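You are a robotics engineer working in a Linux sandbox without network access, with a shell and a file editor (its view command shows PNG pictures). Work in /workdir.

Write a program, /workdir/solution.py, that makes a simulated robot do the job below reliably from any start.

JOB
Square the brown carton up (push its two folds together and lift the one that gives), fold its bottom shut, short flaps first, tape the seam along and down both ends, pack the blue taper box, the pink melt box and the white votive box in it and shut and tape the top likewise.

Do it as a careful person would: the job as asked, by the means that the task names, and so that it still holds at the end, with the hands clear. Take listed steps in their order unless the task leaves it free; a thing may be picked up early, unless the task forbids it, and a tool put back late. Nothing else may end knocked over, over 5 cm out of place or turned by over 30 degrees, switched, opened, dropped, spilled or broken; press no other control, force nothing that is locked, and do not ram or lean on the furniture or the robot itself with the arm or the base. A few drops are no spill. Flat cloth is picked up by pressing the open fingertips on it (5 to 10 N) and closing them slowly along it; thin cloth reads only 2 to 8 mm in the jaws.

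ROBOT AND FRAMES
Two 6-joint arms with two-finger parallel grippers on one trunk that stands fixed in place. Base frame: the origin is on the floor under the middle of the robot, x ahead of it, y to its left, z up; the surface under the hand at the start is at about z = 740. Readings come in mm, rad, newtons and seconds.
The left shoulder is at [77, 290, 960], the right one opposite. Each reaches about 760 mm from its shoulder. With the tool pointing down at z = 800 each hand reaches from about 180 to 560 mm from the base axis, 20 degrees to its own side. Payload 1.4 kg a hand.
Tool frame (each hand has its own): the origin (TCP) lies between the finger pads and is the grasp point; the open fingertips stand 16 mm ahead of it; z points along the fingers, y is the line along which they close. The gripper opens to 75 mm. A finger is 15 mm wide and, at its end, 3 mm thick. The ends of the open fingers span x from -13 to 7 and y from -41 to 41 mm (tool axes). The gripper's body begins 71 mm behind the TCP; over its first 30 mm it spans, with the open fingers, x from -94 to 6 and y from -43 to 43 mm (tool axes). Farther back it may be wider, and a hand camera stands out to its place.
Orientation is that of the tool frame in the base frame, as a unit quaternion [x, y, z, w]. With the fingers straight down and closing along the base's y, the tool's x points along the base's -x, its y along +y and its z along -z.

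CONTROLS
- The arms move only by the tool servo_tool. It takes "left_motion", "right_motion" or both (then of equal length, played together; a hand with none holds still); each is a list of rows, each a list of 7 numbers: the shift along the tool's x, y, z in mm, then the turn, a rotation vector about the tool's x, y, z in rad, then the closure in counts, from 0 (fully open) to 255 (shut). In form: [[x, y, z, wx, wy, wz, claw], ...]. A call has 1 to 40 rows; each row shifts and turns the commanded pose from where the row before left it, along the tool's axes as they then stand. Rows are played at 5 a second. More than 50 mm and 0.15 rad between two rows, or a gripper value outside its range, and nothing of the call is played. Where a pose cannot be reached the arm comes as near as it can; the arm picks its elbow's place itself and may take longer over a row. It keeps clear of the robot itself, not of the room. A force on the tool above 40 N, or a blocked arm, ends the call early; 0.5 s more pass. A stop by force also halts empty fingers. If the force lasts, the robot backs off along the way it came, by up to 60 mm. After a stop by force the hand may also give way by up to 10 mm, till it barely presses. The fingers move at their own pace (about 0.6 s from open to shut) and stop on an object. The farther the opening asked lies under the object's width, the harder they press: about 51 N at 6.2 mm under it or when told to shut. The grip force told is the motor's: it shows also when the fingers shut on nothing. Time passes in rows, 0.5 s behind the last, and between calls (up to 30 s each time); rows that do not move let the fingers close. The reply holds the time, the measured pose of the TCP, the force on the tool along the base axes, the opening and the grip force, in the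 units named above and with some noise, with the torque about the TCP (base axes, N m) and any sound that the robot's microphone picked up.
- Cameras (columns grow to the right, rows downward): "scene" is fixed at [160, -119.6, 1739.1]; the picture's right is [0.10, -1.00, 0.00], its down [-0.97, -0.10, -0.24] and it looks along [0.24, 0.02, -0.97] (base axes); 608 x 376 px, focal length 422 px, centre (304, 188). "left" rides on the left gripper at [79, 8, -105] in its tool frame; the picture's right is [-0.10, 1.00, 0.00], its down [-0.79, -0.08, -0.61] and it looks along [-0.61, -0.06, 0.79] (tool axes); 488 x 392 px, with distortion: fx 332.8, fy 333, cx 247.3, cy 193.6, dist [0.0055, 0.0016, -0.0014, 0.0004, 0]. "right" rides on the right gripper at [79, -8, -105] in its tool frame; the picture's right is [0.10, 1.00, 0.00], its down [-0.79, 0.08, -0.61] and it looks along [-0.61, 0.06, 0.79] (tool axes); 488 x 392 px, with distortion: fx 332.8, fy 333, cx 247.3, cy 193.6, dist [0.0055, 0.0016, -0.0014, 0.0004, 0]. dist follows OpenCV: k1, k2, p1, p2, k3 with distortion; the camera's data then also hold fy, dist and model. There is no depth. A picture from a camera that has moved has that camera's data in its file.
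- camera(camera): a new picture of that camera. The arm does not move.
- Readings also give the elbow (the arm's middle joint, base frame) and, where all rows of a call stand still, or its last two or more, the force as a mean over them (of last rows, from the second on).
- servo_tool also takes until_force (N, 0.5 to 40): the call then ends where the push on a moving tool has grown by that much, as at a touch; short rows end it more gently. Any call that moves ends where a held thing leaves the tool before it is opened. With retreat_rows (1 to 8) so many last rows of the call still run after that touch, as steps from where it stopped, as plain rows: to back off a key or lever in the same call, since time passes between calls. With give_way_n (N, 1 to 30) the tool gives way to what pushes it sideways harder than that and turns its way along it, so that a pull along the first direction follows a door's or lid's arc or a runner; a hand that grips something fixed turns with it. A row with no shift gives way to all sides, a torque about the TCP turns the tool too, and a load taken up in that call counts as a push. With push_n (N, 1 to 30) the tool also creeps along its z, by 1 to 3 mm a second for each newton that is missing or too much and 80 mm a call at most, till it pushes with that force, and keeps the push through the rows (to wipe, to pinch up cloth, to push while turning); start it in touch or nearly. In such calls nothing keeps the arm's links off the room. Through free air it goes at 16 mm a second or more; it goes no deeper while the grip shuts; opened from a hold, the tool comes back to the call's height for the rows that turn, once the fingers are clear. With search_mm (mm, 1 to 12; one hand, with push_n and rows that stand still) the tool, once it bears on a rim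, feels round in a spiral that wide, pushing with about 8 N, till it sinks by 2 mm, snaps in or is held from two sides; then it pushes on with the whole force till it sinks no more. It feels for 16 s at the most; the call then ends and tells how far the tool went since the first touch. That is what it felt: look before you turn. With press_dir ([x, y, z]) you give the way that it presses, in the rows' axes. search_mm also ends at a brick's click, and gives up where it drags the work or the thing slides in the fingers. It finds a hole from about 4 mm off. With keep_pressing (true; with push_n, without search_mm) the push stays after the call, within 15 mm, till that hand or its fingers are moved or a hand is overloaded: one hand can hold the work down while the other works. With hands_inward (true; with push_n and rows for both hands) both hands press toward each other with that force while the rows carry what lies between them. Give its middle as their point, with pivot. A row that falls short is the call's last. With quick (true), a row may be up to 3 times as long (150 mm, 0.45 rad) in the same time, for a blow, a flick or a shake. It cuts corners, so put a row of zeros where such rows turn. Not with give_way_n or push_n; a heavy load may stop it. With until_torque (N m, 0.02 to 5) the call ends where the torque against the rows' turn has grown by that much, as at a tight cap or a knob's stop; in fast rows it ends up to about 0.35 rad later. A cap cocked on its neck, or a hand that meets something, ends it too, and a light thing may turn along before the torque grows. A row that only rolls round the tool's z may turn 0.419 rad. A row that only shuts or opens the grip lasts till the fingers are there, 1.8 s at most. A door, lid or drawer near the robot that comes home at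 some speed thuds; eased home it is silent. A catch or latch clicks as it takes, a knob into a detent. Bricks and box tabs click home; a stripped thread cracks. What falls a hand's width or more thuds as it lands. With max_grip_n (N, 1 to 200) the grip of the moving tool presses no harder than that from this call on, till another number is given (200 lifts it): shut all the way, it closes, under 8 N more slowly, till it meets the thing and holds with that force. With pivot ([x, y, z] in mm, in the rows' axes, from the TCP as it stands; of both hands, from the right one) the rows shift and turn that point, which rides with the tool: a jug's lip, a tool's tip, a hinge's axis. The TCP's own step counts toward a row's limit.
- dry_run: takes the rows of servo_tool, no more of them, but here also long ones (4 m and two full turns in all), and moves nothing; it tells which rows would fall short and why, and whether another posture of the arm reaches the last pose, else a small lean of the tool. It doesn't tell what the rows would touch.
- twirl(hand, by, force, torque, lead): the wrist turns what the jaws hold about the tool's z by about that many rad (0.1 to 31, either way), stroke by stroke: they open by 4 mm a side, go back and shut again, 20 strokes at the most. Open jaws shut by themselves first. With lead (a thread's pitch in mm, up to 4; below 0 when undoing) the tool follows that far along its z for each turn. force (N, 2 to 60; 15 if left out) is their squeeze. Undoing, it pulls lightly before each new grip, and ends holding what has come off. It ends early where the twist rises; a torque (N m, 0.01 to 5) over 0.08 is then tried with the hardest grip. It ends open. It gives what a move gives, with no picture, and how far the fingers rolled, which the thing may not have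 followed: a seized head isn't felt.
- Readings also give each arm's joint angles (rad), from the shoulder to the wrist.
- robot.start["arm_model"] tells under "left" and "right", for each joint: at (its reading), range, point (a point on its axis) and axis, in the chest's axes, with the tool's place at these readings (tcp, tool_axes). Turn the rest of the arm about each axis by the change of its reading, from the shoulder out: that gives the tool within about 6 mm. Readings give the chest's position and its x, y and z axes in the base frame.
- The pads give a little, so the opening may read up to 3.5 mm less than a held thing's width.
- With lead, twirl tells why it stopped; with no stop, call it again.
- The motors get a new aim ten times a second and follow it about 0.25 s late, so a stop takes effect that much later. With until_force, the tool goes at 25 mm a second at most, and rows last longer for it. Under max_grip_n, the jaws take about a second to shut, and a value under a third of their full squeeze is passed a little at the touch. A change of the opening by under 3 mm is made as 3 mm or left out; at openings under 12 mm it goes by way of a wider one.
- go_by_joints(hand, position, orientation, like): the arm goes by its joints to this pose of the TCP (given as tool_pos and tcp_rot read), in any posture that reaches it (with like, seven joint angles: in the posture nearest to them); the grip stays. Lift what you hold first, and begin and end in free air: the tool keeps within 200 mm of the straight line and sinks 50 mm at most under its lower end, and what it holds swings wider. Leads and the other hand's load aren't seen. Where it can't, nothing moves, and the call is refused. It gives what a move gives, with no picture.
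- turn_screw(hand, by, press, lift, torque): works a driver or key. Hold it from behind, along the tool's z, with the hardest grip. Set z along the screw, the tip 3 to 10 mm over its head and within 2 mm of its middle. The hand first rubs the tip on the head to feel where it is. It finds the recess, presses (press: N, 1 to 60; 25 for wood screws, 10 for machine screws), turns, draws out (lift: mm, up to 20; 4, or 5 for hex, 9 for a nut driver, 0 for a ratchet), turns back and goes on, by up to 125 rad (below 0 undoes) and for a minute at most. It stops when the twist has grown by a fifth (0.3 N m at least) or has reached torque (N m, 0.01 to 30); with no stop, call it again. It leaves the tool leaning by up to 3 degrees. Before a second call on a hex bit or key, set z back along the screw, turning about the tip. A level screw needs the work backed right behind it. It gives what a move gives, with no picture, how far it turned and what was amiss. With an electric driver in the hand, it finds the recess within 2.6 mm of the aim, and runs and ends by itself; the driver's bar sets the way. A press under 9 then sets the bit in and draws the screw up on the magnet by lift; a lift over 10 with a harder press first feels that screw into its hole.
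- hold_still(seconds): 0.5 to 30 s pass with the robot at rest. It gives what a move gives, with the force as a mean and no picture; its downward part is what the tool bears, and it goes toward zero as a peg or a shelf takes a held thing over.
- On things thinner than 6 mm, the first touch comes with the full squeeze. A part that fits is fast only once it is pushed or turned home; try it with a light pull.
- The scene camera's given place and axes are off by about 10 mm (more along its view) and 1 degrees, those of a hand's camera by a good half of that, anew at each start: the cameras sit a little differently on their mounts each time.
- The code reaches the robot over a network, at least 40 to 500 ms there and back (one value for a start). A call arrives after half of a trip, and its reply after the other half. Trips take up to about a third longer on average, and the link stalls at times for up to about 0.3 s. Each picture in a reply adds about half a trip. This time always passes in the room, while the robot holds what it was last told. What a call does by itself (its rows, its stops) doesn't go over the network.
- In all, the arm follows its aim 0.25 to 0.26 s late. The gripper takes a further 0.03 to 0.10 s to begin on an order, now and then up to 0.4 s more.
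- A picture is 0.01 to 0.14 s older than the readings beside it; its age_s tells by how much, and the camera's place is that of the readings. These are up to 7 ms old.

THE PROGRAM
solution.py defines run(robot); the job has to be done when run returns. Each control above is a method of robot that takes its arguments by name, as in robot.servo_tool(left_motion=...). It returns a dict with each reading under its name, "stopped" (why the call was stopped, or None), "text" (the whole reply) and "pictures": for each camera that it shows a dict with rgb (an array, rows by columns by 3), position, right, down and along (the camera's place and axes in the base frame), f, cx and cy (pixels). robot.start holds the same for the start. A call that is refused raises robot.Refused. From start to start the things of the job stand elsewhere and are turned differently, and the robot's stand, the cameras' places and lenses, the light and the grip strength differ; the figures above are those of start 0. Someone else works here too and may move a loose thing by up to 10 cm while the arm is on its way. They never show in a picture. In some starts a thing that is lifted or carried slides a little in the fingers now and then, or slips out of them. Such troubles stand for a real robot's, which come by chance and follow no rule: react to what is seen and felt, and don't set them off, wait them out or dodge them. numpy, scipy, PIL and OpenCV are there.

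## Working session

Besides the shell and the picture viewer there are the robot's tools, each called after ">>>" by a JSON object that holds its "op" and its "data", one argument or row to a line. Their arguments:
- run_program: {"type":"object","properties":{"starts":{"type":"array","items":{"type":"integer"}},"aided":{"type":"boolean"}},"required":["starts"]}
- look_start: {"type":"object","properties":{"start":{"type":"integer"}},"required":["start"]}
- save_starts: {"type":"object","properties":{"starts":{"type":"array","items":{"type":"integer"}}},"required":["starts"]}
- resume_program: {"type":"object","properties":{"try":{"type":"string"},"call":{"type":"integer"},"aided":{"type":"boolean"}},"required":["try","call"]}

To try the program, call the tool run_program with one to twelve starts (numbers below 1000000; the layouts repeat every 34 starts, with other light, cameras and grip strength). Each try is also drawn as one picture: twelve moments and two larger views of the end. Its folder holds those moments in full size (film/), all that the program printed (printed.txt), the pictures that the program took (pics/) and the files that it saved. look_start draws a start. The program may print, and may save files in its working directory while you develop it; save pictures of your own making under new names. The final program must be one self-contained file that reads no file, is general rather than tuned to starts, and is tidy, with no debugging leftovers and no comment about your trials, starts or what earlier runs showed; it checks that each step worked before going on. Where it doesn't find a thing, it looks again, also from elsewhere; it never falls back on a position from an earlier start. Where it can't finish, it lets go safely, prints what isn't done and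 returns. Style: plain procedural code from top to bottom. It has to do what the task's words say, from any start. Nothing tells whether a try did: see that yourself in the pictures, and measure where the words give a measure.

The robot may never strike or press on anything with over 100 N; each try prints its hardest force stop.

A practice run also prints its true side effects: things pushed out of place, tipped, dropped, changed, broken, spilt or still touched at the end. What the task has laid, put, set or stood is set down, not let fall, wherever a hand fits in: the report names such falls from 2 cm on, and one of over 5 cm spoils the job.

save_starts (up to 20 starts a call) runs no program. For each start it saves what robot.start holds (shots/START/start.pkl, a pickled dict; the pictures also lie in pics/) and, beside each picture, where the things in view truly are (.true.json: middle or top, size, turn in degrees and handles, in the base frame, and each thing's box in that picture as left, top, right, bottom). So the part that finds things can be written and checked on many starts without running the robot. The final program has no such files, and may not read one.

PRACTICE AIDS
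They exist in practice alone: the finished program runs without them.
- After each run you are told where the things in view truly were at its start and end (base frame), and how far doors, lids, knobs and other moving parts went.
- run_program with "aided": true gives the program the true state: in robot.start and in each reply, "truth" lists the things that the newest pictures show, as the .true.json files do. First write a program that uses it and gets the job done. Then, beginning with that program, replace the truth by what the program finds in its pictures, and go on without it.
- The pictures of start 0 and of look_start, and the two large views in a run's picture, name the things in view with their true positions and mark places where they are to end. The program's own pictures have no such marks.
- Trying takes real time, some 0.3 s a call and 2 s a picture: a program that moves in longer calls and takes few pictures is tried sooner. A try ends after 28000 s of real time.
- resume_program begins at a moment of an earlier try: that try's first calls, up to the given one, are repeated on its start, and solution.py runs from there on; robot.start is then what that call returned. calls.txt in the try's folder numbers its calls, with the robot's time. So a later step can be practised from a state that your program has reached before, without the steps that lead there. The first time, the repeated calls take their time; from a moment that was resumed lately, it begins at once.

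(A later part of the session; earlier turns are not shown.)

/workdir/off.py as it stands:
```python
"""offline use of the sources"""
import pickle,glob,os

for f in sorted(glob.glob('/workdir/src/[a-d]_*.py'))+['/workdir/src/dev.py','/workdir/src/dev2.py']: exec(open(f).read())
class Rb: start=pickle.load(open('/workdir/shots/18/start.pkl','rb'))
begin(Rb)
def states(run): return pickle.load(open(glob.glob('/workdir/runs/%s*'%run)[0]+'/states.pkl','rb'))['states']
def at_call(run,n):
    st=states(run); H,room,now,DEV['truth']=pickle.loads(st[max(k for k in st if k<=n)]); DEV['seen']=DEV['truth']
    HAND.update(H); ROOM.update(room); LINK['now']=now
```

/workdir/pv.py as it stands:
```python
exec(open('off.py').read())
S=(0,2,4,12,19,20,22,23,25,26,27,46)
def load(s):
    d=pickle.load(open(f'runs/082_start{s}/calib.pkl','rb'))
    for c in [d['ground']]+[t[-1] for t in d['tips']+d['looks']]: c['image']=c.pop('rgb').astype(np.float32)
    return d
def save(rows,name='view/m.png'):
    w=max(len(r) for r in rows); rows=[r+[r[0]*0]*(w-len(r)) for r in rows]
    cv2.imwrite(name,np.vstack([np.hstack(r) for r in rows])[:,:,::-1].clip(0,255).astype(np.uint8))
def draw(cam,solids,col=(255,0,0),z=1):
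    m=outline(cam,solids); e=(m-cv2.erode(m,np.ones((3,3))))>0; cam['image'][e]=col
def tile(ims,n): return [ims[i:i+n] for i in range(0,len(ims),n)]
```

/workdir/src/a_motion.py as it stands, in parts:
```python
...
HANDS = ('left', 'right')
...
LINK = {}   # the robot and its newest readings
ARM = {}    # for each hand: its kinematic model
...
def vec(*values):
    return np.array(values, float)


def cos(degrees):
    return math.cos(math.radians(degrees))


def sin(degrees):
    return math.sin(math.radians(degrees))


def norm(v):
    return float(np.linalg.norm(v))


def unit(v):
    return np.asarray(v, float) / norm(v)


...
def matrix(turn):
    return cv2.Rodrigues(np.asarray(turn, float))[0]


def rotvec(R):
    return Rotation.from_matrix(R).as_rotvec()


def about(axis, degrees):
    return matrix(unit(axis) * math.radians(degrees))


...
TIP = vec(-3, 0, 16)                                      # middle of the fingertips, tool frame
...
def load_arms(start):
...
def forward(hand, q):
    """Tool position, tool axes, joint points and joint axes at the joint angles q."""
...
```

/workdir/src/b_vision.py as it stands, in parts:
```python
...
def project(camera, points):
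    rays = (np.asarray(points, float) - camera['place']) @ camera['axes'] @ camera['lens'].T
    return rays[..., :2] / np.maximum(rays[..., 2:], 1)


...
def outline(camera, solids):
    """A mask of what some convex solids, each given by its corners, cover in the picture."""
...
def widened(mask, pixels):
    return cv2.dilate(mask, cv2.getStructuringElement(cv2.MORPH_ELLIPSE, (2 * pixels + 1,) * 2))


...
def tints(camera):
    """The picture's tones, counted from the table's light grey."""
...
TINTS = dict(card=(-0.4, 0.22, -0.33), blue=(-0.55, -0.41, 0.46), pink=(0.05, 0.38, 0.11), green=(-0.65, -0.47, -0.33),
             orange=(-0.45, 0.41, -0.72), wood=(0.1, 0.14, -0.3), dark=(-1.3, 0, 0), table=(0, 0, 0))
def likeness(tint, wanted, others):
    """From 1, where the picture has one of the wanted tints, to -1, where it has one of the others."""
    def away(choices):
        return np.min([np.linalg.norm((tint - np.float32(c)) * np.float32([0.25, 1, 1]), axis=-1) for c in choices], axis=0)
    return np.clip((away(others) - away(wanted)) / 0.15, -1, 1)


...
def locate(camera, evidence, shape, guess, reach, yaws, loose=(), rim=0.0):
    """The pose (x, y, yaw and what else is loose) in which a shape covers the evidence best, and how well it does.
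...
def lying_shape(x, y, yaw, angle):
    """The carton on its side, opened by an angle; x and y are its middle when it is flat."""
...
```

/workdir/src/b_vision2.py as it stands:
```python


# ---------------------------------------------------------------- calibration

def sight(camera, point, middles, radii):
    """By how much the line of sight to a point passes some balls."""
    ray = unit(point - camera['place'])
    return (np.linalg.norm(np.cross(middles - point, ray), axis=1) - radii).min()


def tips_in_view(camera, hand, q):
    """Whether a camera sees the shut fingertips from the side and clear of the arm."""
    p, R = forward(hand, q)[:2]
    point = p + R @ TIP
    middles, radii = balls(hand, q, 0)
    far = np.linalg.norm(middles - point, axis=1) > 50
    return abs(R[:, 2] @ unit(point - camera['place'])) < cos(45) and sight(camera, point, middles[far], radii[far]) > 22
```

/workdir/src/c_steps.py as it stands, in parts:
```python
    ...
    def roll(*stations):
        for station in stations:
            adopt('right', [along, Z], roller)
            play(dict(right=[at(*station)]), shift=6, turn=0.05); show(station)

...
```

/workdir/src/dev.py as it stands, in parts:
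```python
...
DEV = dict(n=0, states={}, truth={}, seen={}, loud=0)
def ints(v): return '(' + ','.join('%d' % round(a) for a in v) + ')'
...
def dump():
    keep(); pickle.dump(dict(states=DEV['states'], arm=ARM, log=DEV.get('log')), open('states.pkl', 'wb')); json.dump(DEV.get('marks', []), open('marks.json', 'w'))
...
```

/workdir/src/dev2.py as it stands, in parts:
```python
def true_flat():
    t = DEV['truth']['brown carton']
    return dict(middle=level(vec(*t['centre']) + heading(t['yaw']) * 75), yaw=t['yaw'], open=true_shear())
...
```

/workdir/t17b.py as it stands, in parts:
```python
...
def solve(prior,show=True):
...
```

```bash
cd /workdir && cat >> src/b_vision2.py <<'EOF'


def find_edges(camera, evidence, solids, reach):
    """Points of the solids' outline, its normals there and the pixels where the evidence shows that edge cleanly."""
    covered, points, normals = outline(camera, solids), [], []
    for corners in solids:
        pixels = project(camera, corners)
        hull = cv2.convexHull(np.float32(pixels), returnPoints=False).ravel()
        for a, b in zip(hull, np.roll(hull, -1)):
            count = int(norm(corners[b] - corners[a]) / 12)
            for share in (np.arange(count) + 1) / (count + 1):
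                points.append(corners[a] + (corners[b] - corners[a]) * share)
                normals.append(unit(pixels[b] - pixels[a])[::-1] * (1, -1))
    points, normals, offsets = np.array(points), np.array(normals), np.arange(-reach, reach + 0.1, 0.5)
    lines = np.float32(project(camera, points)[:, None] + normals[:, None] * offsets[:, None])
    profiles = cv2.remap(evidence, lines, None, cv2.INTER_LINEAR)
    outer = ~cv2.remap(covered, lines, None, cv2.INTER_NEAREST)[:, len(offsets) // 2 + 4].astype(bool)
    step = np.clip(np.cumsum(profiles, axis=1).argmax(axis=1), 6, len(offsets) - 8)
    near = np.take_along_axis(profiles, step[:, None] + np.arange(-6, 8), axis=1)
    clean = outer & (near[:, :3].min(axis=1) > 0.4) & (near[:, -3:].max(axis=1) < -0.6)
    shift = offsets[step] + 0.25 + np.clip(near / 0.5, -1, 1).sum(axis=1) / 4
    return points[clean], normals[clean], (project(camera, points) + normals * shift[:, None])[clean]
EOF
cat > t19.py <<'EOF'
exec(open('pv.py').read())
import lay
def card_evidence(cam):
    tint=tints(cam); ev=likeness(tint,[TINTS['card']],[TINTS[k] for k in ('table','dark','orange','pink')])
    if cam['name']!='scene':
        own=np.median(tint[-25:,200:290].reshape(-1,3),axis=0)
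        hand=(np.linalg.norm(cv2.blur(tint,(3,3))[...,1:]-own[1:],axis=-1)<0.12)&(tint[...,0]<own[0]*0.45)
        ev=ev*(1-widened(cv2.erode(hand.astype(np.uint8),np.ones((5,5))),5))
    return np.float32(ev)
def own_fit(cam,ev,solids,seen,p):
    at=locate(cam,ev,lying_shape,(*seen,2),50,(-6,0,6),(0.5,))[0]
    Rz=about(Z,seen[2]-at[2]); C=dict(cam,place=vec(*seen[:2],0)+Rz@(cam['place']-vec(*at[:2],0)),axes=Rz@cam['axes'])
    def mv(c): R=matrix(c[3:]/1000); return dict(C,place=p+c[:3]+R@(C['place']-p),axes=R@C['axes'])
    x=np.zeros(6)
    for reach in (16,10,6,6):
        P,N,U=find_edges(mv(x),ev,solids,reach)
        r=least_squares(lambda c: np.r_[((project(mv(c),P)-U)*N).sum(1),c/(10,10,10,50,50,50)],x,loss='soft_l1'); x=r.x
    return mv(x),(P,N,U),r.fun[:-6].std()
if __name__=='__main__':
  ims=[]; out={}
  for s in (2,4,20):
    d=pickle.load(open(f'runs/084_start{s}/calib.pkl','rb')); DEV['truth']=DEV['seen']=d['truth']; f=true_flat(); seen=(*f['middle'][:2],f['yaw']); solids=lying_shape(*seen,2); out[s]=[]
    for hand,q,(p,R),cam,sc,trail in d['looks']:
        cam['image']=np.float32(cam['image']); ev=card_evidence(cam)
        C,E,rms=own_fit(cam,ev,solids,seen,p); D=C['axes']@cam['axes'].T
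        if s==20: print(hand[0],ints(np.degrees(q)),len(E[0]),'%.1f'%rms,ints(C['place']+D@(p-cam['place'])-p),np.degrees(rotvec(D)))
        C['image']=cam['image'].copy()
        for u in E[2]: cv2.circle(C['image'],tuple(int(v) for v in u.round()),3,(0,255,0),-1)
        draw(C,solids); ims.append(cv2.resize(C['image'],None,fx=.4,fy=.4,interpolation=cv2.INTER_AREA))
        out[s].append((hand,q,(p,R),{k:cam[k] for k in ('place','axes','lens')},E,trail))
  save(tile(ims[22:],8)); pickle.dump(out,open('view/edges.pkl','wb'))
EOF
time python t19.py
```

```text
l (66,22,108,1,146,-108) 97 0.9 (10,9,1) [ 3. -0.  1.]
l (73,48,75,39,146,-104) 92 1.3 (21,4,19) [2.8 1.3 0.2]
l (58,35,104,-17,112,-84) 62 0.6 (5,12,-8) [ 3.8 -0.5  1. ]
l (54,36,73,43,118,-78) 105 1.4 (5,10,-4) [ 3.3 -0.8 -0.4]
l (42,19,100,16,91,-68) 88 0.9 (3,9,-7) [ 4.6 -0.3 -0.1]
l (42,39,44,70,86,-39) 99 0.8 (-7,5,-4) [ 5.2 -1.8 -0.8]
l (69,54,34,77,120,-38) 91 1.2 (7,11,-1) [ 3.7 -1.7 -0.9]
l (23,45,64,57,57,36) 51 0.9 (-31,51,-11) [-0.   0.1 -2.4]
l (53,17,97,16,87,65) 57 0.5 (10,58,-27) [-1.5  0.2 -4.4]
l (64,48,47,46,98,91) 109 1.0 (1,1,-11) [ 3.7 -0.6  0.3]
l (29,39,121,-44,39,100) 54 0.8 (32,-37,50) [11.   6.  -0.7]
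r (32,-5,113,46,112,-108) 79 0.6 (-14,-19,-22) [-1.5  0.3  0.8]
r (41,50,67,72,150,-107) 65 1.0 (17,-12,5) [-3.3  4.1 -0.1]
r (15,34,61,79,103,-105) 67 0.6 (-16,-14,-6) [0.2 1.3 1.4]
r (-10,0,105,50,94,-92) 92 1.2 (4,2,-2) [0.6 6.5 1.3]
r (-11,38,57,76,66,-30) 77 0.8 (-23,-2,-2) [1.5 1.3 0.3]
r (27,17,92,79,120,-8) 81 0.9 (3,19,4) [-6.8  3.7  0. ]
r (45,16,120,40,151,2) 24 0.6 (-14,-52,6) [-0.5  1.2  5.3]
r (-25,8,116,39,34,35) 43 0.5 (7,15,15) [-0.   6.4 -0.3]
r (3,-2,125,30,65,52) 82 1.2 (3,-6,-2) [-1.3  5.4  0.6]
r (27,23,61,72,98,88) 80 0.6 (5,-17,-6) [-3.4  3.8  0.7]
r (-17,50,72,69,34,90) 71 0.7 (4,7,0) [0.5 3.5 0.8]
numpy/_core/_methods.py:222: RuntimeWarning: Degrees of freedom <= 0 for slice
  ret = _var(a, axis=axis, dtype=dtype, out=out, ddof=ddof,
numpy/_core/_methods.py:180: RuntimeWarning: invalid value encountered in divide
  arrmean = um.true_divide(arrmean, div, out=arrmean,
numpy/_core/_methods.py:214: RuntimeWarning: invalid value encountered in scalar divide
  ret = ret.dtype.type(ret / rcount)

real	0m14.113s
user	0m14.074s
sys	0m0.324s
```

View /workdir/view/m.png

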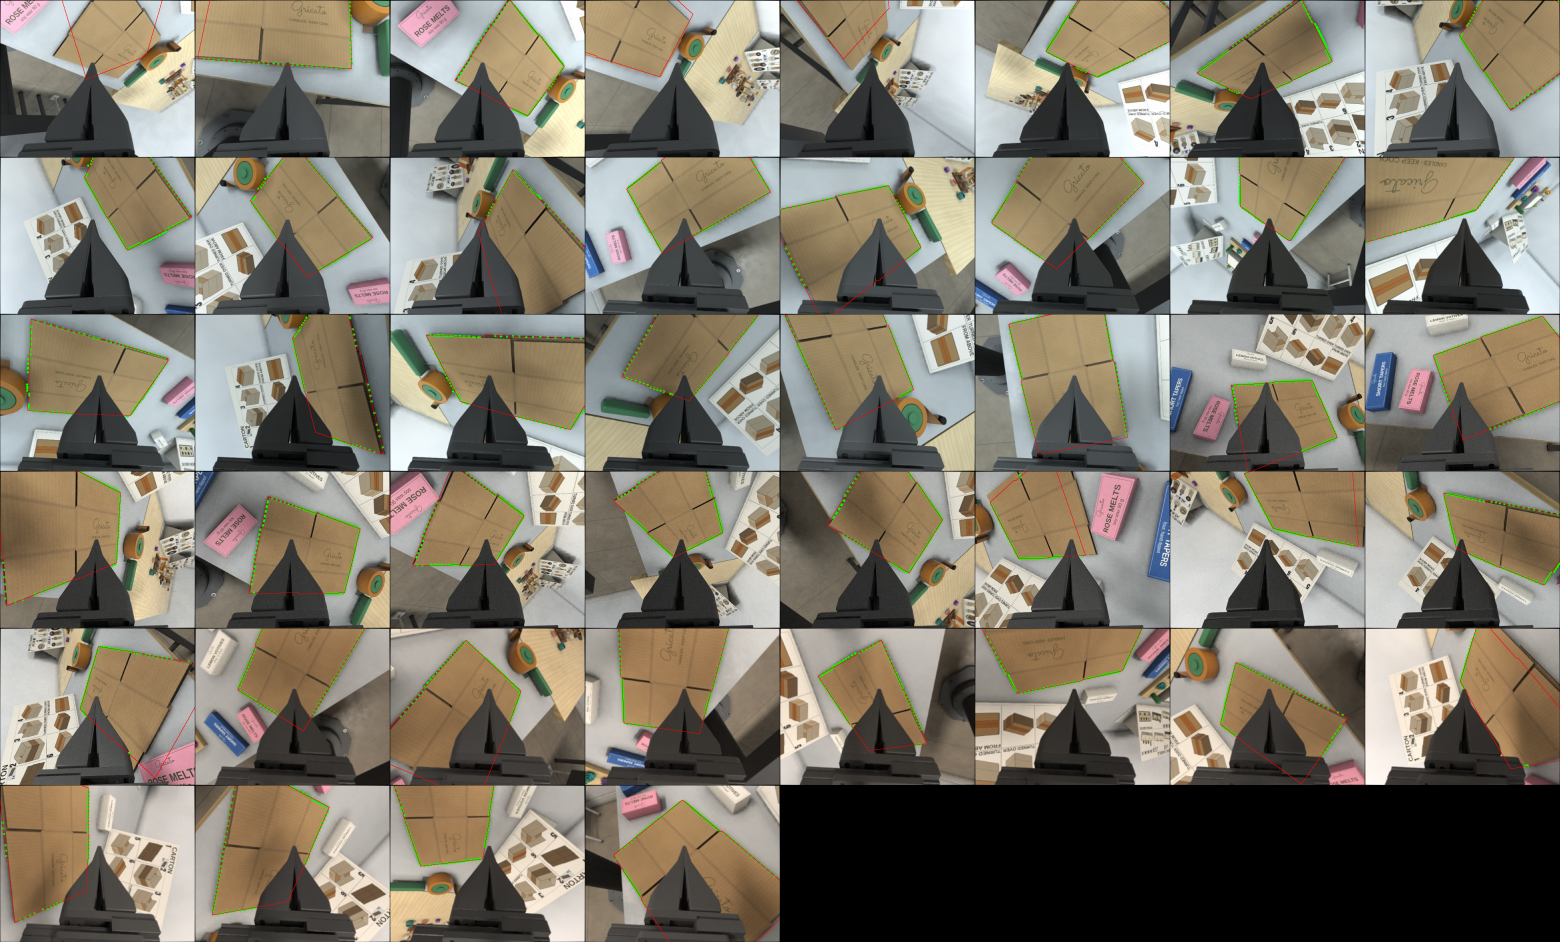

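```bash
cd /workdir && cat > t20.py <<'EOF'
exec(open('t19.py').read().split("if __name__")[0])
np.set_printoptions(precision=2)
E0=pickle.load(open('view/edges.pkl','rb'))
def gravity(h,q):
    p,R,pts,ax=forward(h,q)
    ms=[(0.75,p+R@vec(-35,0,-115),6),(0.35,pts[5],5),(0.4,pts[4],4),(1.0,(pts[2]+pts[3]*1.5)/2.5,3),(1.4,(pts[1]+pts[2])/2,2)]
    t=np.zeros(6)
    for m,c,n in ms: t[:n]+=(np.cross(ax,c-pts)@(-Z*9.81*m)/1000)[:n]
    return t
def model(x,h,q,pr,cam,g,trail):
    p0,R0=forward(h,q)[:2]; p1,R1=forward(h,q+np.radians(x[:6]+x[12:18]*g+x[18:24]*np.where(abs(g)>0.1,np.sign(g),-trail)))[:2]
    p,R=pr; D=R1@R0.T; Rt=D@R; pt=p+p1-p0
    return dict(cam,place=pt+Rt@(R.T@(cam['place']-p)+x[6:9]),axes=Rt@matrix(np.radians(x[9:12]))@R.T@cam['axes']),pt,Rt
store={}
for s in (2,4,20):
    st=pickle.load(open(f'shots/{s}/start.pkl','rb')); LINK['now']=st; load_arms(st)
    d=pickle.load(open(f'runs/084_start{s}/calib.pkl','rb')); DEV['truth']=DEV['seen']=d['truth']; f=true_flat(); solids=lying_shape(*f['middle'][:2],f['yaw'],2)
    for hand in HANDS:
        L=[(e,l) for e,l in zip(E0[s],d['looks']) if e[0]==hand]
        for e,l in L: l[3]['image']=np.float32(l[3]['image'])
        evs=[card_evidence(l[3]) for e,l in L]; G=[gravity(hand,e[1]) for e,l in L]; E=[e[4] for e,l in L]
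        def res(x,prior):
            return np.r_[np.concatenate([((project(model(x,hand,e[1],e[2],e[3],g,e[5])[0],P)-U)*N).sum(1) for (e,l),g,(P,N,U) in zip(L,G,E) if len(P)]),3*x/prior]
        base=np.r_[[2,2,2,4,4,4],[5]*3,[.6]*3]; x=np.zeros(24); full=np.r_[base,[.3]*3,[1]*3,[1]*6]
        for reach,sc in ((0,6),(22,3),(12,2),(8,1.5)):
            if reach: E=[find_edges(model(x,hand,e[1],e[2],l[3],g,e[5])[0],ev,solids,reach) for (e,l),g,ev in zip(L,G,evs)]
            x=least_squares(res,x,args=(full,),loss='soft_l1',f_scale=sc,max_nfev=12).x
        store[s,hand]=[(e[1],e[2],e[3],g,e[5],EE) for (e,l),g,EE in zip(L,G,E)]
        for name,prior in (('off',np.r_[base,[1e-3]*12]),('comp',np.r_[base,[.3]*3,[1]*3,[1e-3]*6]),('full',full)):
            y=least_squares(res,x*(prior>0.01),args=(prior,),loss='soft_l1',max_nfev=15); r=y.fun[:-24]
            print(s,hand[0],name,len(r),'med %.2f p90 %.2f'%(np.median(abs(r)),np.percentile(abs(r),90)),y.x[:6],ints(y.x[6:9]),y.x[9:12],*([y.x[12:18]] if name!='off' else []),*([y.x[18:]] if name=='full' else []))
pickle.dump(store,open('view/store.pkl','wb'))
EOF
time python t20.py
```

```text
2 l off 929 med 1.58 p90 3.70 [-2.1   2.79 -1.66  4.55 -2.12  0.26] (1,6,-1) [ 0.96  0.41 -0.05]
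2 l comp 929 med 1.13 p90 3.08 [-2.01  5.24 -5.23  5.55 -1.95  0.1 ] (2,4,-3) [ 0.73  0.35 -0.07] [ 0.   -0.16  0.21  0.29 -0.35 -6.54]
2 l full 929 med 1.16 p90 3.09 [-2.03  4.8  -4.72  5.37 -1.96  0.57] (2,4,-2) [ 0.73  0.33 -0.09] [ 0.   -0.15  0.18  0.42 -0.2  -7.9 ] [ 0.01  0.19 -0.19  0.08  0.03  0.56]
2 r off 771 med 2.13 p90 5.82 [-0.59  1.28 -1.36  3.55 -1.23 -1.15] (-1,-2,2) [-0.33 -0.31  0.11]
2 r comp 771 med 1.17 p90 3.84 [-0.81  1.37 -1.15  3.2  -1.22 -1.36] (-2,-3,5) [-0.7  -0.18  0.07] [-0.   -0.13 -0.02  1.1  -0.68  0.81]
2 r full 771 med 0.77 p90 3.37 [-0.88  1.99 -1.91  2.67 -1.29 -1.1 ] (-1,-2,2) [-0.67 -0.47  0.04] [-0.   -0.13  0.09  0.74 -0.74 -0.07] [ 0.35  0.18 -0.18  0.57  0.01  0.15]
4 l off 665 med 1.59 p90 4.44 [-0.34 -1.73  2.12 -4.11 -3.12  1.3 ] (0,7,-1) [ 0.23 -0.64 -0.07]
4 l comp 665 med 1.22 p90 2.95 [-0.03 -1.19  1.68 -4.29 -3.03  1.71] (1,5,-8) [ 0.03 -0.63 -0.1 ] [ 0.    0.08  0.1  -0.95  0.32  0.23]
4 l full 665 med 0.98 p90 2.88 [-0.12 -2.22  2.16 -4.   -3.38  1.39] (-1,7,-1) [ 0.2  -0.83 -0.14] [-0.    0.12  0.07 -0.74  2.03  0.08] [-0.29 -0.18  0.18 -0.08 -0.49 -0.06]
4 r off 800 med 1.11 p90 3.79 [ 1.16 -0.55  0.44 -0.07  2.67 -2.63] (-1,0,0) [-0.08 -0.04  0.3 ]
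4 r comp 800 med 0.92 p90 2.69 [ 0.87  1.41 -0.39  1.03  2.28 -2.44] (0,1,-1) [ 0.22 -0.03 -0.04] [-0.   -0.03 -0.29  1.18 -0.49 -1.19]
4 r full 800 med 0.71 p90 2.33 [ 0.92  1.06 -1.36  0.46  2.39 -2.27] (0,1,-2) [ 0.28 -0.08 -0.05] [-0.   -0.06  0.13 -0.23  0.32 -0.01] [ 0.19  0.16 -0.17  0.24 -0.29  0.01]
20 l off 951 med 1.46 p90 4.29 [ 0.42  0.31 -0.09  2.05  2.66 -0.99] (8,2,5) [ 0.23 -0.13 -0.02]
20 l comp 951 med 0.91 p90 3.39 [ 0.43  1.34 -1.01  1.82  2.59 -1.11] (6,3,6) [ 0.25 -0.17  0.03] [ 0.   -0.06  0.07  0.55 -0.92  0.49]
20 l full 951 med 0.93 p90 2.87 [ 0.29  1.73 -1.27  1.5   2.48 -0.71] (8,2,4) [ 0.21 -0.25  0.02] [-0.   -0.08  0.11  0.57 -0.77 -0.13] [ 0.17  0.18 -0.16  0.06  0.08  0.61]
20 r off 790 med 3.28 p90 9.05 [ 0.17  4.71 -4.07  4.56  0.77 -1.43] (2,-2,-3) [-0.51 -0.4   0.24]
20 r comp 790 med 1.22 p90 4.46 [ 0.35  3.72  4.05  4.38  1.06 -0.99] (2,-4,11) [-0.63 -1.28 -0.02] [-0.   -0.29 -1.24  1.73 -2.44  0.12]
20 r full 790 med 0.89 p90 2.57 [ 0.05  6.75 -2.6   4.99  0.86 -1.69] (2,-2,-3) [-0.34 -0.59 -0.01] [-0.   -0.33 -0.36  0.17 -2.42  0.1 ] [ 0.63  0.19 -0.18  0.26 -0.36 -0.17]
real	0m23.395s
user	0m40.808s
sys	0m0.247s
```

```bash
cd /workdir && cat > t21.py <<'EOF'
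exec(open('t20.py').read().split("store={}")[0])
store=pickle.load(open('view/store.pkl','rb')); res=pickle.load(open('view/tips.pkl','rb')); TC=pickle.load(open('view/truecam.pkl','rb'))
keys=list(store); ARMS={}
for s in (2,4,20):
    st=pickle.load(open(f'shots/{s}/start.pkl','rb')); LINK['now']=st; load_arms(st); ARMS[s]=dict(ARM)
def one(k,x):
    ARM.update(ARMS[k[0]])
    return np.concatenate([((project(model(x,k[1],q,pr,cam,g,tr)[0],P)-U)*N).sum(1) for q,pr,cam,g,tr,(P,N,U) in store[k] if len(P)])
def fit(gp,label):
    own=np.zeros((6,12)); G=np.zeros(12); prior=np.r_[np.tile(np.r_[[2,3,3,4,4,4],[5]*3,[.6]*3],6),gp]
    for it in range(9):
        H=np.diag(9/prior**2); b=-H@np.r_[own.ravel(),G]; rs=[]
        for i,k in enumerate(keys):
            x=np.r_[own[i],G]; r=one(k,x); J=np.array([(one(k,x+e*.01)-r)/.01 for e in np.eye(24)]).T
            w=1/(1+(r/(1.5 if it>3 else 10))**2); ix=np.r_[12*i:12*i+12,72:84]
            H[np.ix_(ix,ix)]+=J.T@(J*w[:,None]); b[ix]-=J.T@(w*r); rs.append(r)
        d=np.linalg.solve(H,b); own+=d[:72].reshape(6,12); G+=d[72:]
    print(label,'comp',G[:6],'back',G[6:],'med',[round(float(np.median(abs(r))),2) for r in rs])
    for i,k in enumerate(keys):
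        ARM.update(ARMS[k[0]]); C=TC[k[0]][2]; out=[]
        for h,tip,ut,m,q in res[k[0]]:
            if h==k[1] and m>0.55:
                p,R=forward(h,q)[:2]; _,pt,Rt=model(np.r_[own[i],G],h,q,(tip-R@TIP,R),dict(place=X,axes=np.eye(3)),gravity(h,q),np.zeros(6))
                t=pt+Rt@(TIP+vec(2.2,0,-2.8)); out.append((ut-project(C,t))*norm(t-C['place'])/C['lens'][0,0]@C['axes'][:2,:2].T)
        print('  ',k,own[i][:6],ints(own[i][6:9]),*map(ints,out))
fit(np.r_[[1e-4]*12],'none'); fit(np.r_[[.3]*3,[1]*3,[1e-4]*6],'comp'); fit(np.r_[[.3]*3,[1]*3,1,1e-4,1e-4,1,1,1],'full')
EOF
time python t21.py
```

```text
none comp [ 0. -0.  0.  0. -0. -0.] back [ 0. -0.  0.  0. -0.  0.] med [1.78, 2.14, 1.29, 1.09, 1.27, 2.82]
   (2, 'left') [-2.06  1.61 -0.63  3.91 -2.09  0.21] (0,6,-1) (13,-3) (10,-5) (8,-4) (12,-6) (8,-6) (11,-6) (16,-4)
   (2, 'right') [-0.45 -1.52  1.15  2.24 -1.02 -1.14] (-4,-4,5) (16,1) (12,1) (10,6) (-1,-9) (11,2) (12,3)
   (4, 'left') [-0.05  1.5  -0.64 -3.17 -3.06  1.88] (3,5,-10) (-20,14) (-14,10) (-13,5) (-13,19) (-9,6) (-20,9) (-12,9)
   (4, 'right') [ 1.2  -0.58  0.46 -0.05  2.7  -2.25] (-1,-1,0) (2,0) (1,1) (1,0) (2,1) (1,2) (-2,1)
   (20, 'left') [ 0.37  0.04  0.11  2.12  2.52 -1.11] (4,2,6) (10,-3) (7,-3) (9,-5) (6,-5) (9,-7) (10,-4)
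   (20, 'right') [ 0.15 -1.11 -0.25  4.16  0.8  -0.65] (0,-2,11) (17,1) (14,1) (12,9) (18,0) (11,7)
comp comp [ 0.   -0.1   0.01  0.76 -0.76 -0.97] back [ 0.  0. -0.  0. -0.  0.] med [1.17, 1.23, 1.4, 0.92, 0.94, 1.83]
   (2, 'left') [-1.99  4.34 -3.28  4.5  -1.94  0.22] (1,2,-4) (7,0) (7,-1) (4,-1) (6,-6) (5,-3) (4,-6) (12,1)
   (2, 'right') [-0.78  0.88 -0.75  2.9  -1.17 -1.38] (-2,-3,4) (12,0) (8,0) (6,7) (-5,-12) (8,0) (10,3)
   (4, 'left') [-0.11  4.11 -2.59 -2.98 -3.24  2.22] (5,3,-13) (-24,17) (-16,12) (-16,7) (-17,19) (-11,8) (-25,10) (-15,12)
   (4, 'right') [ 0.79  2.64 -2.56  1.3   2.18 -2.51] (1,0,-3) (-3,-5) (-5,-1) (-5,1) (-4,-4) (-4,-2) (-7,1)
   (20, 'left') [ 0.44  1.81 -1.14  2.07  2.58 -1.19] (6,2,6) (8,-2) (5,-1) (6,-4) (5,-3) (7,-6) (9,-2)
   (20, 'right') [ 0.38  0.63 -1.48  4.32  1.02 -0.95] (1,-4,13) (16,-1) (12,-2) (9,7) (16,-3) (11,5)
full comp [ 0.   -0.1   0.04  0.57 -0.59 -0.86] back [ 0.16  0.   -0.    0.15 -0.04  0.37] med [1.17, 1.07, 1.52, 0.99, 0.91, 1.65]
   (2, 'left') [-1.87  4.48 -3.26  4.19 -1.89  0.42] (1,5,-5) (7,1) (7,-1) (5,-1) (7,-6) (6,-2) (4,-5) (12,2)
   (2, 'right') [-0.77  1.07 -0.86  2.67 -1.2  -1.06] (-1,-3,4) (13,-1) (8,-1) (7,6) (-6,-13) (8,0) (10,2)
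   (4, 'left') [-0.08  4.7  -3.29 -2.91 -3.08  2.54] (7,3,-15) (-27,18) (-16,13) (-17,7) (-18,19) (-12,9) (-28,10) (-16,13)
   (4, 'right') [ 0.74  2.91 -2.93  1.4   2.16 -2.05] (2,1,-4) (-3,-5) (-5,-1) (-5,1) (-5,-4) (-5,-3) (-8,2)
   (20, 'left') [ 0.36  2.66 -1.76  1.69  2.56 -0.74] (8,1,2) (5,-2) (4,-1) (5,-5) (4,-3) (4,-6) (8,-1)
   (20, 'right') [ 0.22  0.96 -1.71  4.13  0.89 -0.85] (2,-4,12) (16,-2) (11,-2) (9,7) (15,-3) (9,6)
real	0m13.128s
user	0m13.278s
sys	0m0.040s
```

```bash
cd /workdir && cat > t22.py <<'EOF'
exec(open('pv.py').read())
ims=[]; AP={}
for s in (2,4,20):
    d=pickle.load(open(f'runs/084_start{s}/calib.pkl','rb'))
    for hand in HANDS:
        L=[l for l in d['looks'] if l[0]==hand]; im=np.median([l[3]['image'] for l in L],axis=0).astype(np.float32); _,q,(p,R),cam=L[0][:4]
        g=cv2.GaussianBlur(im.mean(axis=2),(3,3),0); u=project(cam,p+R@vec(0,0,16)); x0,y0=int(u[0]),int(u[1])
        sub=g[y0-40:y0+60,x0-50:x0+50]; thr=(np.median(sub[-15:,45:55])+np.median(sub[:15]))/2; m=sub<thr
        n,lab=cv2.connectedComponents(m.astype(np.uint8)); m=lab==np.bincount(lab[-5:][lab[-5:]>0]).argmax(); ys,xs=np.nonzero(m); top=ys.min(); a=vec(xs[ys<top+8].mean()+x0-50,top+y0-40); AP[s,hand]=a
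        print(s,hand,'mount',ints(R.T@(cam['place']-p)),'pred',u,'apex',a,'diff',a-u)
        c=im[y0-40:y0+160,x0-100:x0+100].copy(); cv2.circle(c,(100,40),2,(255,0,0),-1); ims.append(c*1.5)
save(tile(ims,6)); pickle.dump(AP,open('view/apex.pkl','wb'))
EOF
python t22.py
```

```text
2 left mount (80,8,-105) pred [247.9 168.4] apex [245.6 162. ] diff [-2.4 -6.4]
2 right mount (80,-8,-105) pred [247.9 168.1] apex [246.4 153. ] diff [ -1.5 -15.1]
4 left mount (80,8,-105) pred [246.9 169.1] apex [230.9 156. ] diff [-16.1 -13.1]
4 right mount (79,-8,-105) pred [248.2 168.9] apex [248.1 154. ] diff [ -0.1 -14.9]
20 left mount (80,8,-104) pred [247.5 170.5] apex [240.7 171. ] diff [-6.8  0.5]
20 right mount (79,-8,-105) pred [247.4 167.3] apex [247.7 152. ] diff [  0.2 -15.3]
```

View /workdir/view/m.png

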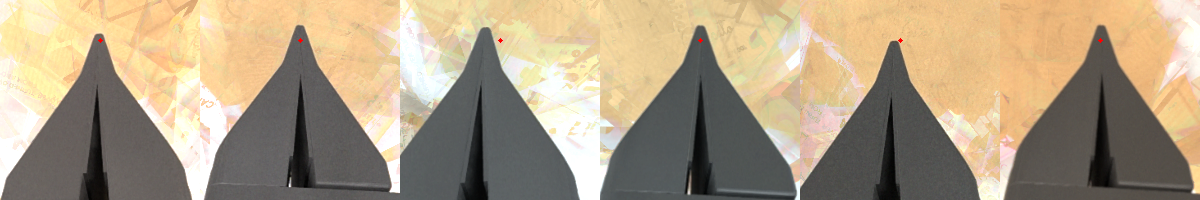

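```bash
cd /workdir && python - <<'EOF'
s=open('t21.py').read()
s=s.replace("""    return np.concatenate([((project(model(x,k[1],q,pr,cam,g,tr)[0],P)-U)*N).sum(1) for q,pr,cam,g,tr,(P,N,U) in store[k] if len(P)])""",
"""    q,pr,cam,g,tr,_=store[k][0]; C,pt,Rt=model(x,k[1],q,pr,cam,g,tr); a=project(C,pt+Rt@vec(5,0,15))-AP[k]
    return np.concatenate([((project(model(x,k[1],q,pr,cam,g,tr)[0],P)-U)*N).sum(1) for q,pr,cam,g,tr,(P,N,U) in store[k] if len(P)]+[a]*300)""").replace("keys=list(store)","AP=pickle.load(open('view/apex.pkl','rb')); keys=list(store)").replace("np.median(abs(r))","np.median(abs(r[:-600]))")
open('t21.py','w').write(s)
EOF
time python t21.py
```

```text
none comp [ 0. -0.  0.  0. -0. -0.] back [ 0.  0. -0.  0. -0.  0.] med [1.86, 2.21, 1.1, 1.21, 1.24, 2.76]
   (2, 'left') [-2.08  1.79 -0.75  3.86 -2.11  0.21] (1,1,-2) (13,-3) (10,-5) (8,-4) (12,-7) (8,-6) (10,-6) (15,-3)
   (2, 'right') [-0.46 -0.74  0.34  2.52 -0.93 -1.08] (-6,2,3) (15,-1) (11,0) (9,5) (-3,-12) (9,1) (10,3)
   (4, 'left') [-0.12  1.39 -0.74 -2.98 -3.13  1.72] (5,8,-7) (-20,13) (-14,9) (-13,5) (-14,18) (-10,6) (-20,8) (-13,9)
   (4, 'right') [ 1.19 -0.5   0.41 -0.04  2.69 -2.43] (-3,1,-1) (2,-1) (1,1) (1,0) (2,1) (1,2) (-2,1)
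   (20, 'left') [ 0.51  0.12  0.02  2.16  2.7  -1.09] (1,3,3) (9,-3) (8,-2) (9,-4) (7,-4) (8,-7) (10,-3)
   (20, 'right') [ 0.32 -1.47  0.63  3.44  0.85 -0.34] (-8,2,7) (20,1) (16,0) (13,7) (20,0) (13,5)
comp comp [ 0.   -0.1   0.13  0.47 -1.08 -1.68] back [ 0.  0. -0.  0. -0.  0.] med [1.23, 1.52, 1.33, 0.98, 0.99, 1.9]
   (2, 'left') [-2.    4.55 -4.07  4.74 -1.96  0.23] (2,2,-4) (4,1) (6,-2) (4,-1) (5,-6) (3,-1) (3,-6) (10,3)
   (2, 'right') [-0.74  1.47 -1.77  3.03 -1.15 -1.84] (-4,2,1) (12,-2) (7,-1) (5,6) (-6,-14) (6,-1) (9,2)
   (4, 'left') [-0.41  3.68 -2.74 -2.9  -3.56  1.82] (7,9,-10) (-25,16) (-17,9) (-17,5) (-17,17) (-13,7) (-23,9) (-17,11)
   (4, 'right') [ 0.81  2.88 -3.1   1.16  2.18 -2.56] (0,1,-6) (-3,-5) (-5,-1) (-5,0) (-4,-4) (-5,-3) (-7,1)
   (20, 'left') [ 0.48  1.79 -1.32  1.82  2.64 -1.09] (1,3,2) (7,-2) (6,-1) (7,-4) (5,-3) (8,-6) (9,-2)
   (20, 'right') [ 0.34  0.74 -1.59  3.87  0.84 -0.7 ] (-8,2,6) (17,-1) (13,-2) (10,6) (16,-3) (11,4)
full comp [ 0.   -0.11  0.14  0.37 -0.97 -1.67] back [ 0.15  0.   -0.    0.15 -0.01  0.36] med [1.25, 1.42, 1.4, 0.97, 0.96, 2.11]
   (2, 'left') [-1.89  4.79 -4.14  4.41 -1.89  0.38] (3,2,-4) (3,2) (7,-1) (4,0) (5,-6) (4,-1) (3,-5) (10,4)
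   (2, 'right') [-0.75  1.69 -1.96  2.91 -1.21 -1.7 ] (-3,2,0) (12,-2) (7,-1) (5,5) (-7,-15) (6,-2) (8,2)
   (4, 'left') [-0.36  4.39 -3.48 -2.93 -3.39  2.01] (9,9,-11) (-28,17) (-17,10) (-18,5) (-18,17) (-14,8) (-26,9) (-18,13)
   (4, 'right') [ 0.7   3.29 -3.64  1.4   2.08 -2.05] (0,1,-7) (-4,-6) (-5,-1) (-5,0) (-5,-5) (-6,-4) (-9,1)
   (20, 'left') [ 0.42  2.57 -1.9   1.47  2.65 -0.55] (4,4,-1) (4,-1) (5,-1) (6,-4) (5,-3) (5,-6) (7,-1)
   (20, 'right') [ 0.11  0.8  -1.56  3.59  0.69 -0.58] (-7,2,5) (17,0) (12,-1) (10,7) (16,-2) (11,5)
real	0m19.961s
user	0m20.080s
sys	0m0.076s
```

```bash
cd /workdir && cat > t23.py <<'EOF'
exec(open('t21.py').read().split("def one(")[0])
def pose_err(x,h,q,g,kind):
    p0,R0,pts,ax=forward(h,q); Jv=np.cross(ax,p0-pts).T; Jw=ax.T; r=math.pi/180
    b=x[:6]+x[12:18]*g; e=x[18:]
    if kind=='joint': return Jv@b*r, Jw@b*r
    if kind=='split': return Jv@(e[:6]+x[12:18]*g)*r, Jw@b*r
    if kind=='sincos': b=b+e[:6]*np.sin(q)+e[6:12]*(np.cos(q)-.7); return Jv@b*r, Jw@b*r
    if kind=='gain': b=b+e[:6]*(q-vec(0,.5,1.4,.3,1.57,0)); return Jv@b*r, Jw@b*r
    if kind=='geom': return Jv@b*r+e[:3]*3+R0@e[3:6]*3, Jw@b*r+R0@e[6:9]*r+e[9:12]*r
    if kind=='const': return e[:3]*3+Jv@(x[12:18]*g)*r, Jw@b*r
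def one(k,x,kind):
    h=k[1]; out=[]; C0=TC[k[0]][2]
    for q,(p,R),cam,g,tr,(P,N,U) in store[k]:
        dp,dw=pose_err(x,h,q,g,kind); Rt=matrix(dw)@R; pt=p+dp
        C=dict(cam,place=pt+Rt@(R.T@(cam['place']-p)+x[6:9]),axes=Rt@matrix(np.radians(x[9:12]))@R.T@cam['axes'])
        if len(P): out.append(((project(C,P)-U)*N).sum(1))
    a=project(C,pt+Rt@vec(5,0,15))-AP[k]; t=[]
    for (hh,tip,ut,m,q),g in zip(res[k[0]],GS[k[0]]):
        if hh==h and m>0.55:
            R=forward(h,q)[1]; dp,dw=pose_err(x,h,q,g,kind); tt=tip+dp+R@vec(2.2,0,-2.8)+np.cross(dw,R@TIP)
            t.append((ut-project(C0,tt))*norm(tt-C0['place'])/C0['lens'][0,0]@C0['axes'][:2,:2].T)
    return np.concatenate(out),a,np.array(t)
GS={}
for s in (2,4,20): ARM.update(ARMS[s]); GS[s]=[gravity(x[0],x[4]) for x in res[s]]
for kind in ('joint','split','const','gain','sincos','geom'):
  print(kind)
  for k in keys:
    ARM.update(ARMS[k[0]]); prior=np.r_[[2,3,3,4,4,4],[4]*3,[.6]*3,[.1]*3,[.7]*3,[2]*12]; x=np.zeros(30)
    def f(x): e,a,t=one(k,x,kind); return np.r_[e/1.5,a/1.5,t.ravel()/2.5]
    for it in range(8):
        r=f(x); J=np.array([(f(x+e*.01)-r)/.01 for e in np.eye(30)]).T; n=len(one(k,x,kind)[0])
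        w=np.r_[np.full(n,.15),10,10,np.ones(len(r)-n-2)]/(1+(r/(1.5 if it>3 else 10))**2)
        x=x-np.linalg.solve(J.T@(J*w[:,None])+np.diag(1/prior**2),J.T@(w*r)+x/prior**2)
    e,a,t=one(k,x,kind); print('  ',k[0],k[1][0],'edge %.2f tip %.1f'%(np.median(abs(e)),np.median(np.linalg.norm(t,axis=1))),np.round(x[:6],1),ints(x[6:9]),np.round(x[12:18],1),np.round(x[18:24 if kind in('split','const','gain') else 30],1) if kind!='joint' else '')
EOF
time python t23.py
```

```text
joint
   2 l edge 1.16 tip 5.4 [-2.1  5.  -4.5  5.4 -2.2  0.2] (2,1,-3) [ 0.  -0.1  0.1  0.6 -0.5 -0.4] 
   2 r edge 1.16 tip 8.9 [-0.9  1.9 -2.   3.2 -1.3 -1.8] (-5,1,1) [ 0.  -0.1  0.1  0.9 -1.   0. ] 
   4 l edge 1.27 tip 11.0 [-0.1 -3.1  2.9 -4.8 -3.1  1.4] (1,8,-1) [ 0.   0.2  0.  -0.2  1.4  0.1] 
   4 r edge 1.02 tip 1.5 [ 0.9  0.7 -0.5  0.5  2.4 -2.6] (-1,2,-2) [ 0.  -0.  -0.1  0.8 -0.5 -0.3] 
   20 l edge 0.98 tip 6.3 [ 0.5  1.5 -1.5  2.2  2.7 -0.9] (3,6,3) [ 0.  -0.1  0.1  0.5 -0.9 -0.2] 
   20 r edge 1.51 tip 11.9 [ 0.3  2.7 -1.6  4.2  0.9 -1. ] (-7,2,3) [ 0.  -0.2 -0.1  0.7 -2.1 -0.2] 
split
   2 l edge 0.94 tip 4.6 [-1.4  1.3  1.3  2.4 -2.2  1. ] (2,1,-3) [ 0.  -0.1  0.1  0.7 -0.3 -0.2] [-2.6  3.6 -4.   4.3 -2.9 -1. ]
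   2 r edge 0.98 tip 7.9 [-0.5  0.8  0.8  1.5 -1.1 -0.6] (-4,0,0) [ 0.  -0.1  0.1  1.  -1.4  0. ] [-1.2  1.3 -1.3  1.7 -2.3 -2.3]
   4 l edge 1.05 tip 8.0 [-0.8 -1.6 -1.6 -2.8 -2.9  0.4] (1,8,-2) [ 0.   0.2  0.  -0.1  1.3  0.1] [ 0.5 -2.6  2.7 -3.5 -2.2  2.2]
   4 r edge 1.09 tip 1.5 [ 0.9  0.1  0.1  0.2  2.4 -2.4] (-1,2,-2) [ 0.  -0.  -0.1  0.8 -0.5 -0.3] [ 1.   0.4 -0.4  0.1  2.3 -2.7]
   20 l edge 0.79 tip 4.1 [ 1.4  0.3  0.3  0.6  2.9 -0.5] (4,5,2) [ 0.  -0.   0.2  0.5 -1.  -0.2] [-0.2  1.3 -2.   2.   1.3  2.3]
   20 r edge 1.53 tip 14.2 [ 0.1  1.3  1.3  2.3  1.8 -0.8] (-8,1,4) [ 0.  -0.2 -0.1  1.  -1.8 -0.2] [ 0.7  1.3 -0.7  2.8 -0.2 -3.1]
const
   2 l edge 1.42 tip 4.0 [-1.7  0.9  0.9  1.7 -2.3  0.6] (1,2,-4) [0.  0.1 0.2 1.  0.5 0.2] [4.9 2.9 0.  0.  0.  0. ]
   2 r edge 1.12 tip 3.9 [-0.5  0.7  0.7  1.3 -1.4 -0.6] (-1,0,-5) [ 0.  -0.   0.3  0.5 -0.5 -0.1] [ 3.9 -0.1  2.   0.   0.   0. ]
   4 l edge 1.10 tip 3.1 [-1.  -1.4 -1.4 -2.4 -3.  -0.2] (0,8,-1) [ 0.   0.1 -0.2  0.6  0.9  0. ] [-3.8 -0.4 -1.6  0.   0.   0. ]
   4 r edge 1.18 tip 5.7 [ 0.9 -0.1 -0.1 -0.1  2.9 -1.9] (1,3,-5) [ 0.   0.1  0.   1.2  0.4 -0.2] [1.9 2.  2.3 0.  0.  0. ]
   20 l edge 0.88 tip 3.7 [2.1 0.2 0.2 0.4 3.2 0. ] (7,6,-1) [ 0.   0.   0.2  0.4 -0.7 -0. ] [2.7 0.4 0.9 0.  0.  0. ]
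   20 r edge 1.25 tip 3.4 [ 0.3  0.8  0.8  1.5  1.  -0.9] (-1,1,-5) [ 0.   0.1  0.4  0.7 -1.1 -0.1] [5.7 0.6 4.1 0.  0.  0. ]
gain
   2 l edge 1.14 tip 4.9 [-2.2  3.6 -4.4  5.6 -2.1  0.1] (3,1,-4) [ 0.   0.   0.   0.5 -0.2  0. ] [ 0.2 -1.   0.2  0.1  0.4  0.4]
   2 r edge 1.02 tip 3.3 [-0.6  2.1 -3.   3.5 -1.3 -1.3] (-1,1,-4) [ 0.   0.   0.   0.6  0.2 -0.1] [-1.3 -1.6  0.1  0.   0.5 -0. ]
   4 l edge 1.00 tip 3.3 [-0.9 -4.3  5.4 -5.1 -3.   1.4] (-5,7,6) [ 0.   0.   0.1 -0.  -0.5  0. ] [ 1.3  1.6 -0.4 -0.5 -1.1 -0.1]
   4 r edge 0.90 tip 2.3 [ 1.1  1.4 -1.2  0.8  2.4 -2.4] (0,2,-2) [ 0.  -0.1 -0.   0.6  0.1 -0.2] [-0.3  0.3  0.1 -0.1  0.2  0.1]
   20 l edge 0.98 tip 4.3 [ 1.   1.9 -1.9  2.1  2.6 -0.9] (6,6,0) [ 0.   0.   0.1  0.3  0.2 -0.2] [-0.7 -1.2 -0.5 -0.4  0.4 -0.2]
   20 r edge 1.29 tip 5.6 [ 0.5  4.5 -4.7  5.   0.9 -1.5] (1,1,-7) [ 0.   0.  -0.1  0.3  0.5 -0.1] [-2.2 -2.2  0.4  0.4  1.5 -0. ]
sincos
   2 l edge 1.01 tip 4.4 [-1.9  3.9 -4.6  5.5 -1.7  0.2] (3,1,-4) [ 0.   0.   0.   0.5 -0.1  0. ] [-0.2 -0.5 -0.4  0.5 -0.8  0.3 -0.4  0.8 -0.5  0.4 -0.4  0.6]
   2 r edge 0.86 tip 4.5 [-0.6  2.4 -1.7  2.9 -0.7 -1.5] (-1,1,-3) [ 0.   0.   0.   0.7 -0.  -0. ] [-1.4 -0.8 -1.6  0.9 -1.1 -0.2 -0.6  1.5 -0.2  0.4 -0.3 -0.7]
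   4 l edge 0.93 tip 1.5 [-0.9 -4.2  5.8 -4.3 -2.6  1.5] (-4,7,4) [ 0.  -0.  -0.  -0.6 -0.4  0. ] [ 1.4  1.8 -1.3  0.1  0.5 -0.1 -0.6 -0.5 -0.   1.4  1.   0.2]
   4 r edge 0.65 tip 1.8 [ 0.7  0.9  1.4 -0.5  1.5 -2.4] (-1,2,-2) [ 0.  -0.  -0.   0.3  0.3 -0.1] [ 0.3 -0.4 -2.1  1.1  0.5  0.2  0.9 -0.8 -0.   1.  -0.7 -0.2]
   20 l edge 1.05 tip 5.1 [ 0.3  1.6 -1.7  1.2  3.3 -1.3] (5,6,-1) [ 0.   0.   0.1  0.9  0.4 -0.1] [ 0.2 -1.4  0.9 -0.7 -0.7 -0.   2.   0.2  0.7 -0.8  0.3 -0.9]
   20 r edge 0.98 tip 5.7 [ 0.4  4.3 -2.7  4.3 -0.3 -1.5] (0,1,-5) [ 0.  -0.  -0.1 -0.   0.4 -0.1] [-2.  -0.8 -2.7  1.5  0.1  0.1  0.   3.6 -0.6  0.4 -1.7 -0.3]
geom
   2 l edge 0.73 tip 2.4 [-1.5  0.8 -1.4  4.6 -2.8  1.2] (3,1,-3) [ 0.   0.   0.1  0.4  0.3 -0.1] [ 4.9  0.7 -1.3  0.2  0.2  0.3  0.3  0.  -0.3  0.8 -0.4 -0.6]
   2 r edge 0.87 tip 1.7 [-0.9 -0.3  0.6  3.3 -1.1 -1.2] (1,1,-6) [0.  0.  0.  0.5 0.2 0.1] [ 5.3  1.1  0.3  0.2 -0.6  0.6 -0.5 -0.3 -0.1  0.5  0.1 -0.2]
   4 l edge 0.69 tip 2.3 [-0.6 -1.   0.8 -4.8 -2.8  0.5] (-4,6,4) [ 0.   0.   0.  -0.1 -0.  -0. ] [-5.3  1.4 -0.7  0.3 -0.3 -0.5  0.1 -0.4 -0.   0.1  0.4  0.3]
   4 r edge 0.79 tip 2.6 [ 1.2  0.5 -0.   0.9  2.3 -1.8] (-1,1,-1) [ 0.  -0.  -0.1  0.6  0.5 -0.2] [ 1.7 -0.3  0.4  0.2 -0.3 -0.8  0.3  0.1 -0.4  0.1 -0.7 -0.1]
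   20 l edge 0.73 tip 3.3 [ 1.2 -0.2  0.3  2.6  2.8 -0.4] (5,4,0) [0.  0.  0.1 0.3 0.3 0.1] [ 4.3  0.3 -0.3  0.3 -0.2  0.4  0.9 -0.2  0.1 -0.8 -0.7 -0.3]
   20 r edge 0.71 tip 2.6 [ 0.2  0.5  1.2  4.8  1.1 -1.3] (0,0,-7) [ 0.   0.  -0.1  0.5  0.1 -0. ] [ 7.5  1.   1.6  0.3 -0.3  0.4 -0.1 -0.1 -0.3  0.5 -1.  -0.3]
real	0m58.340s
user	0m58.440s
sys	0m0.076s
```

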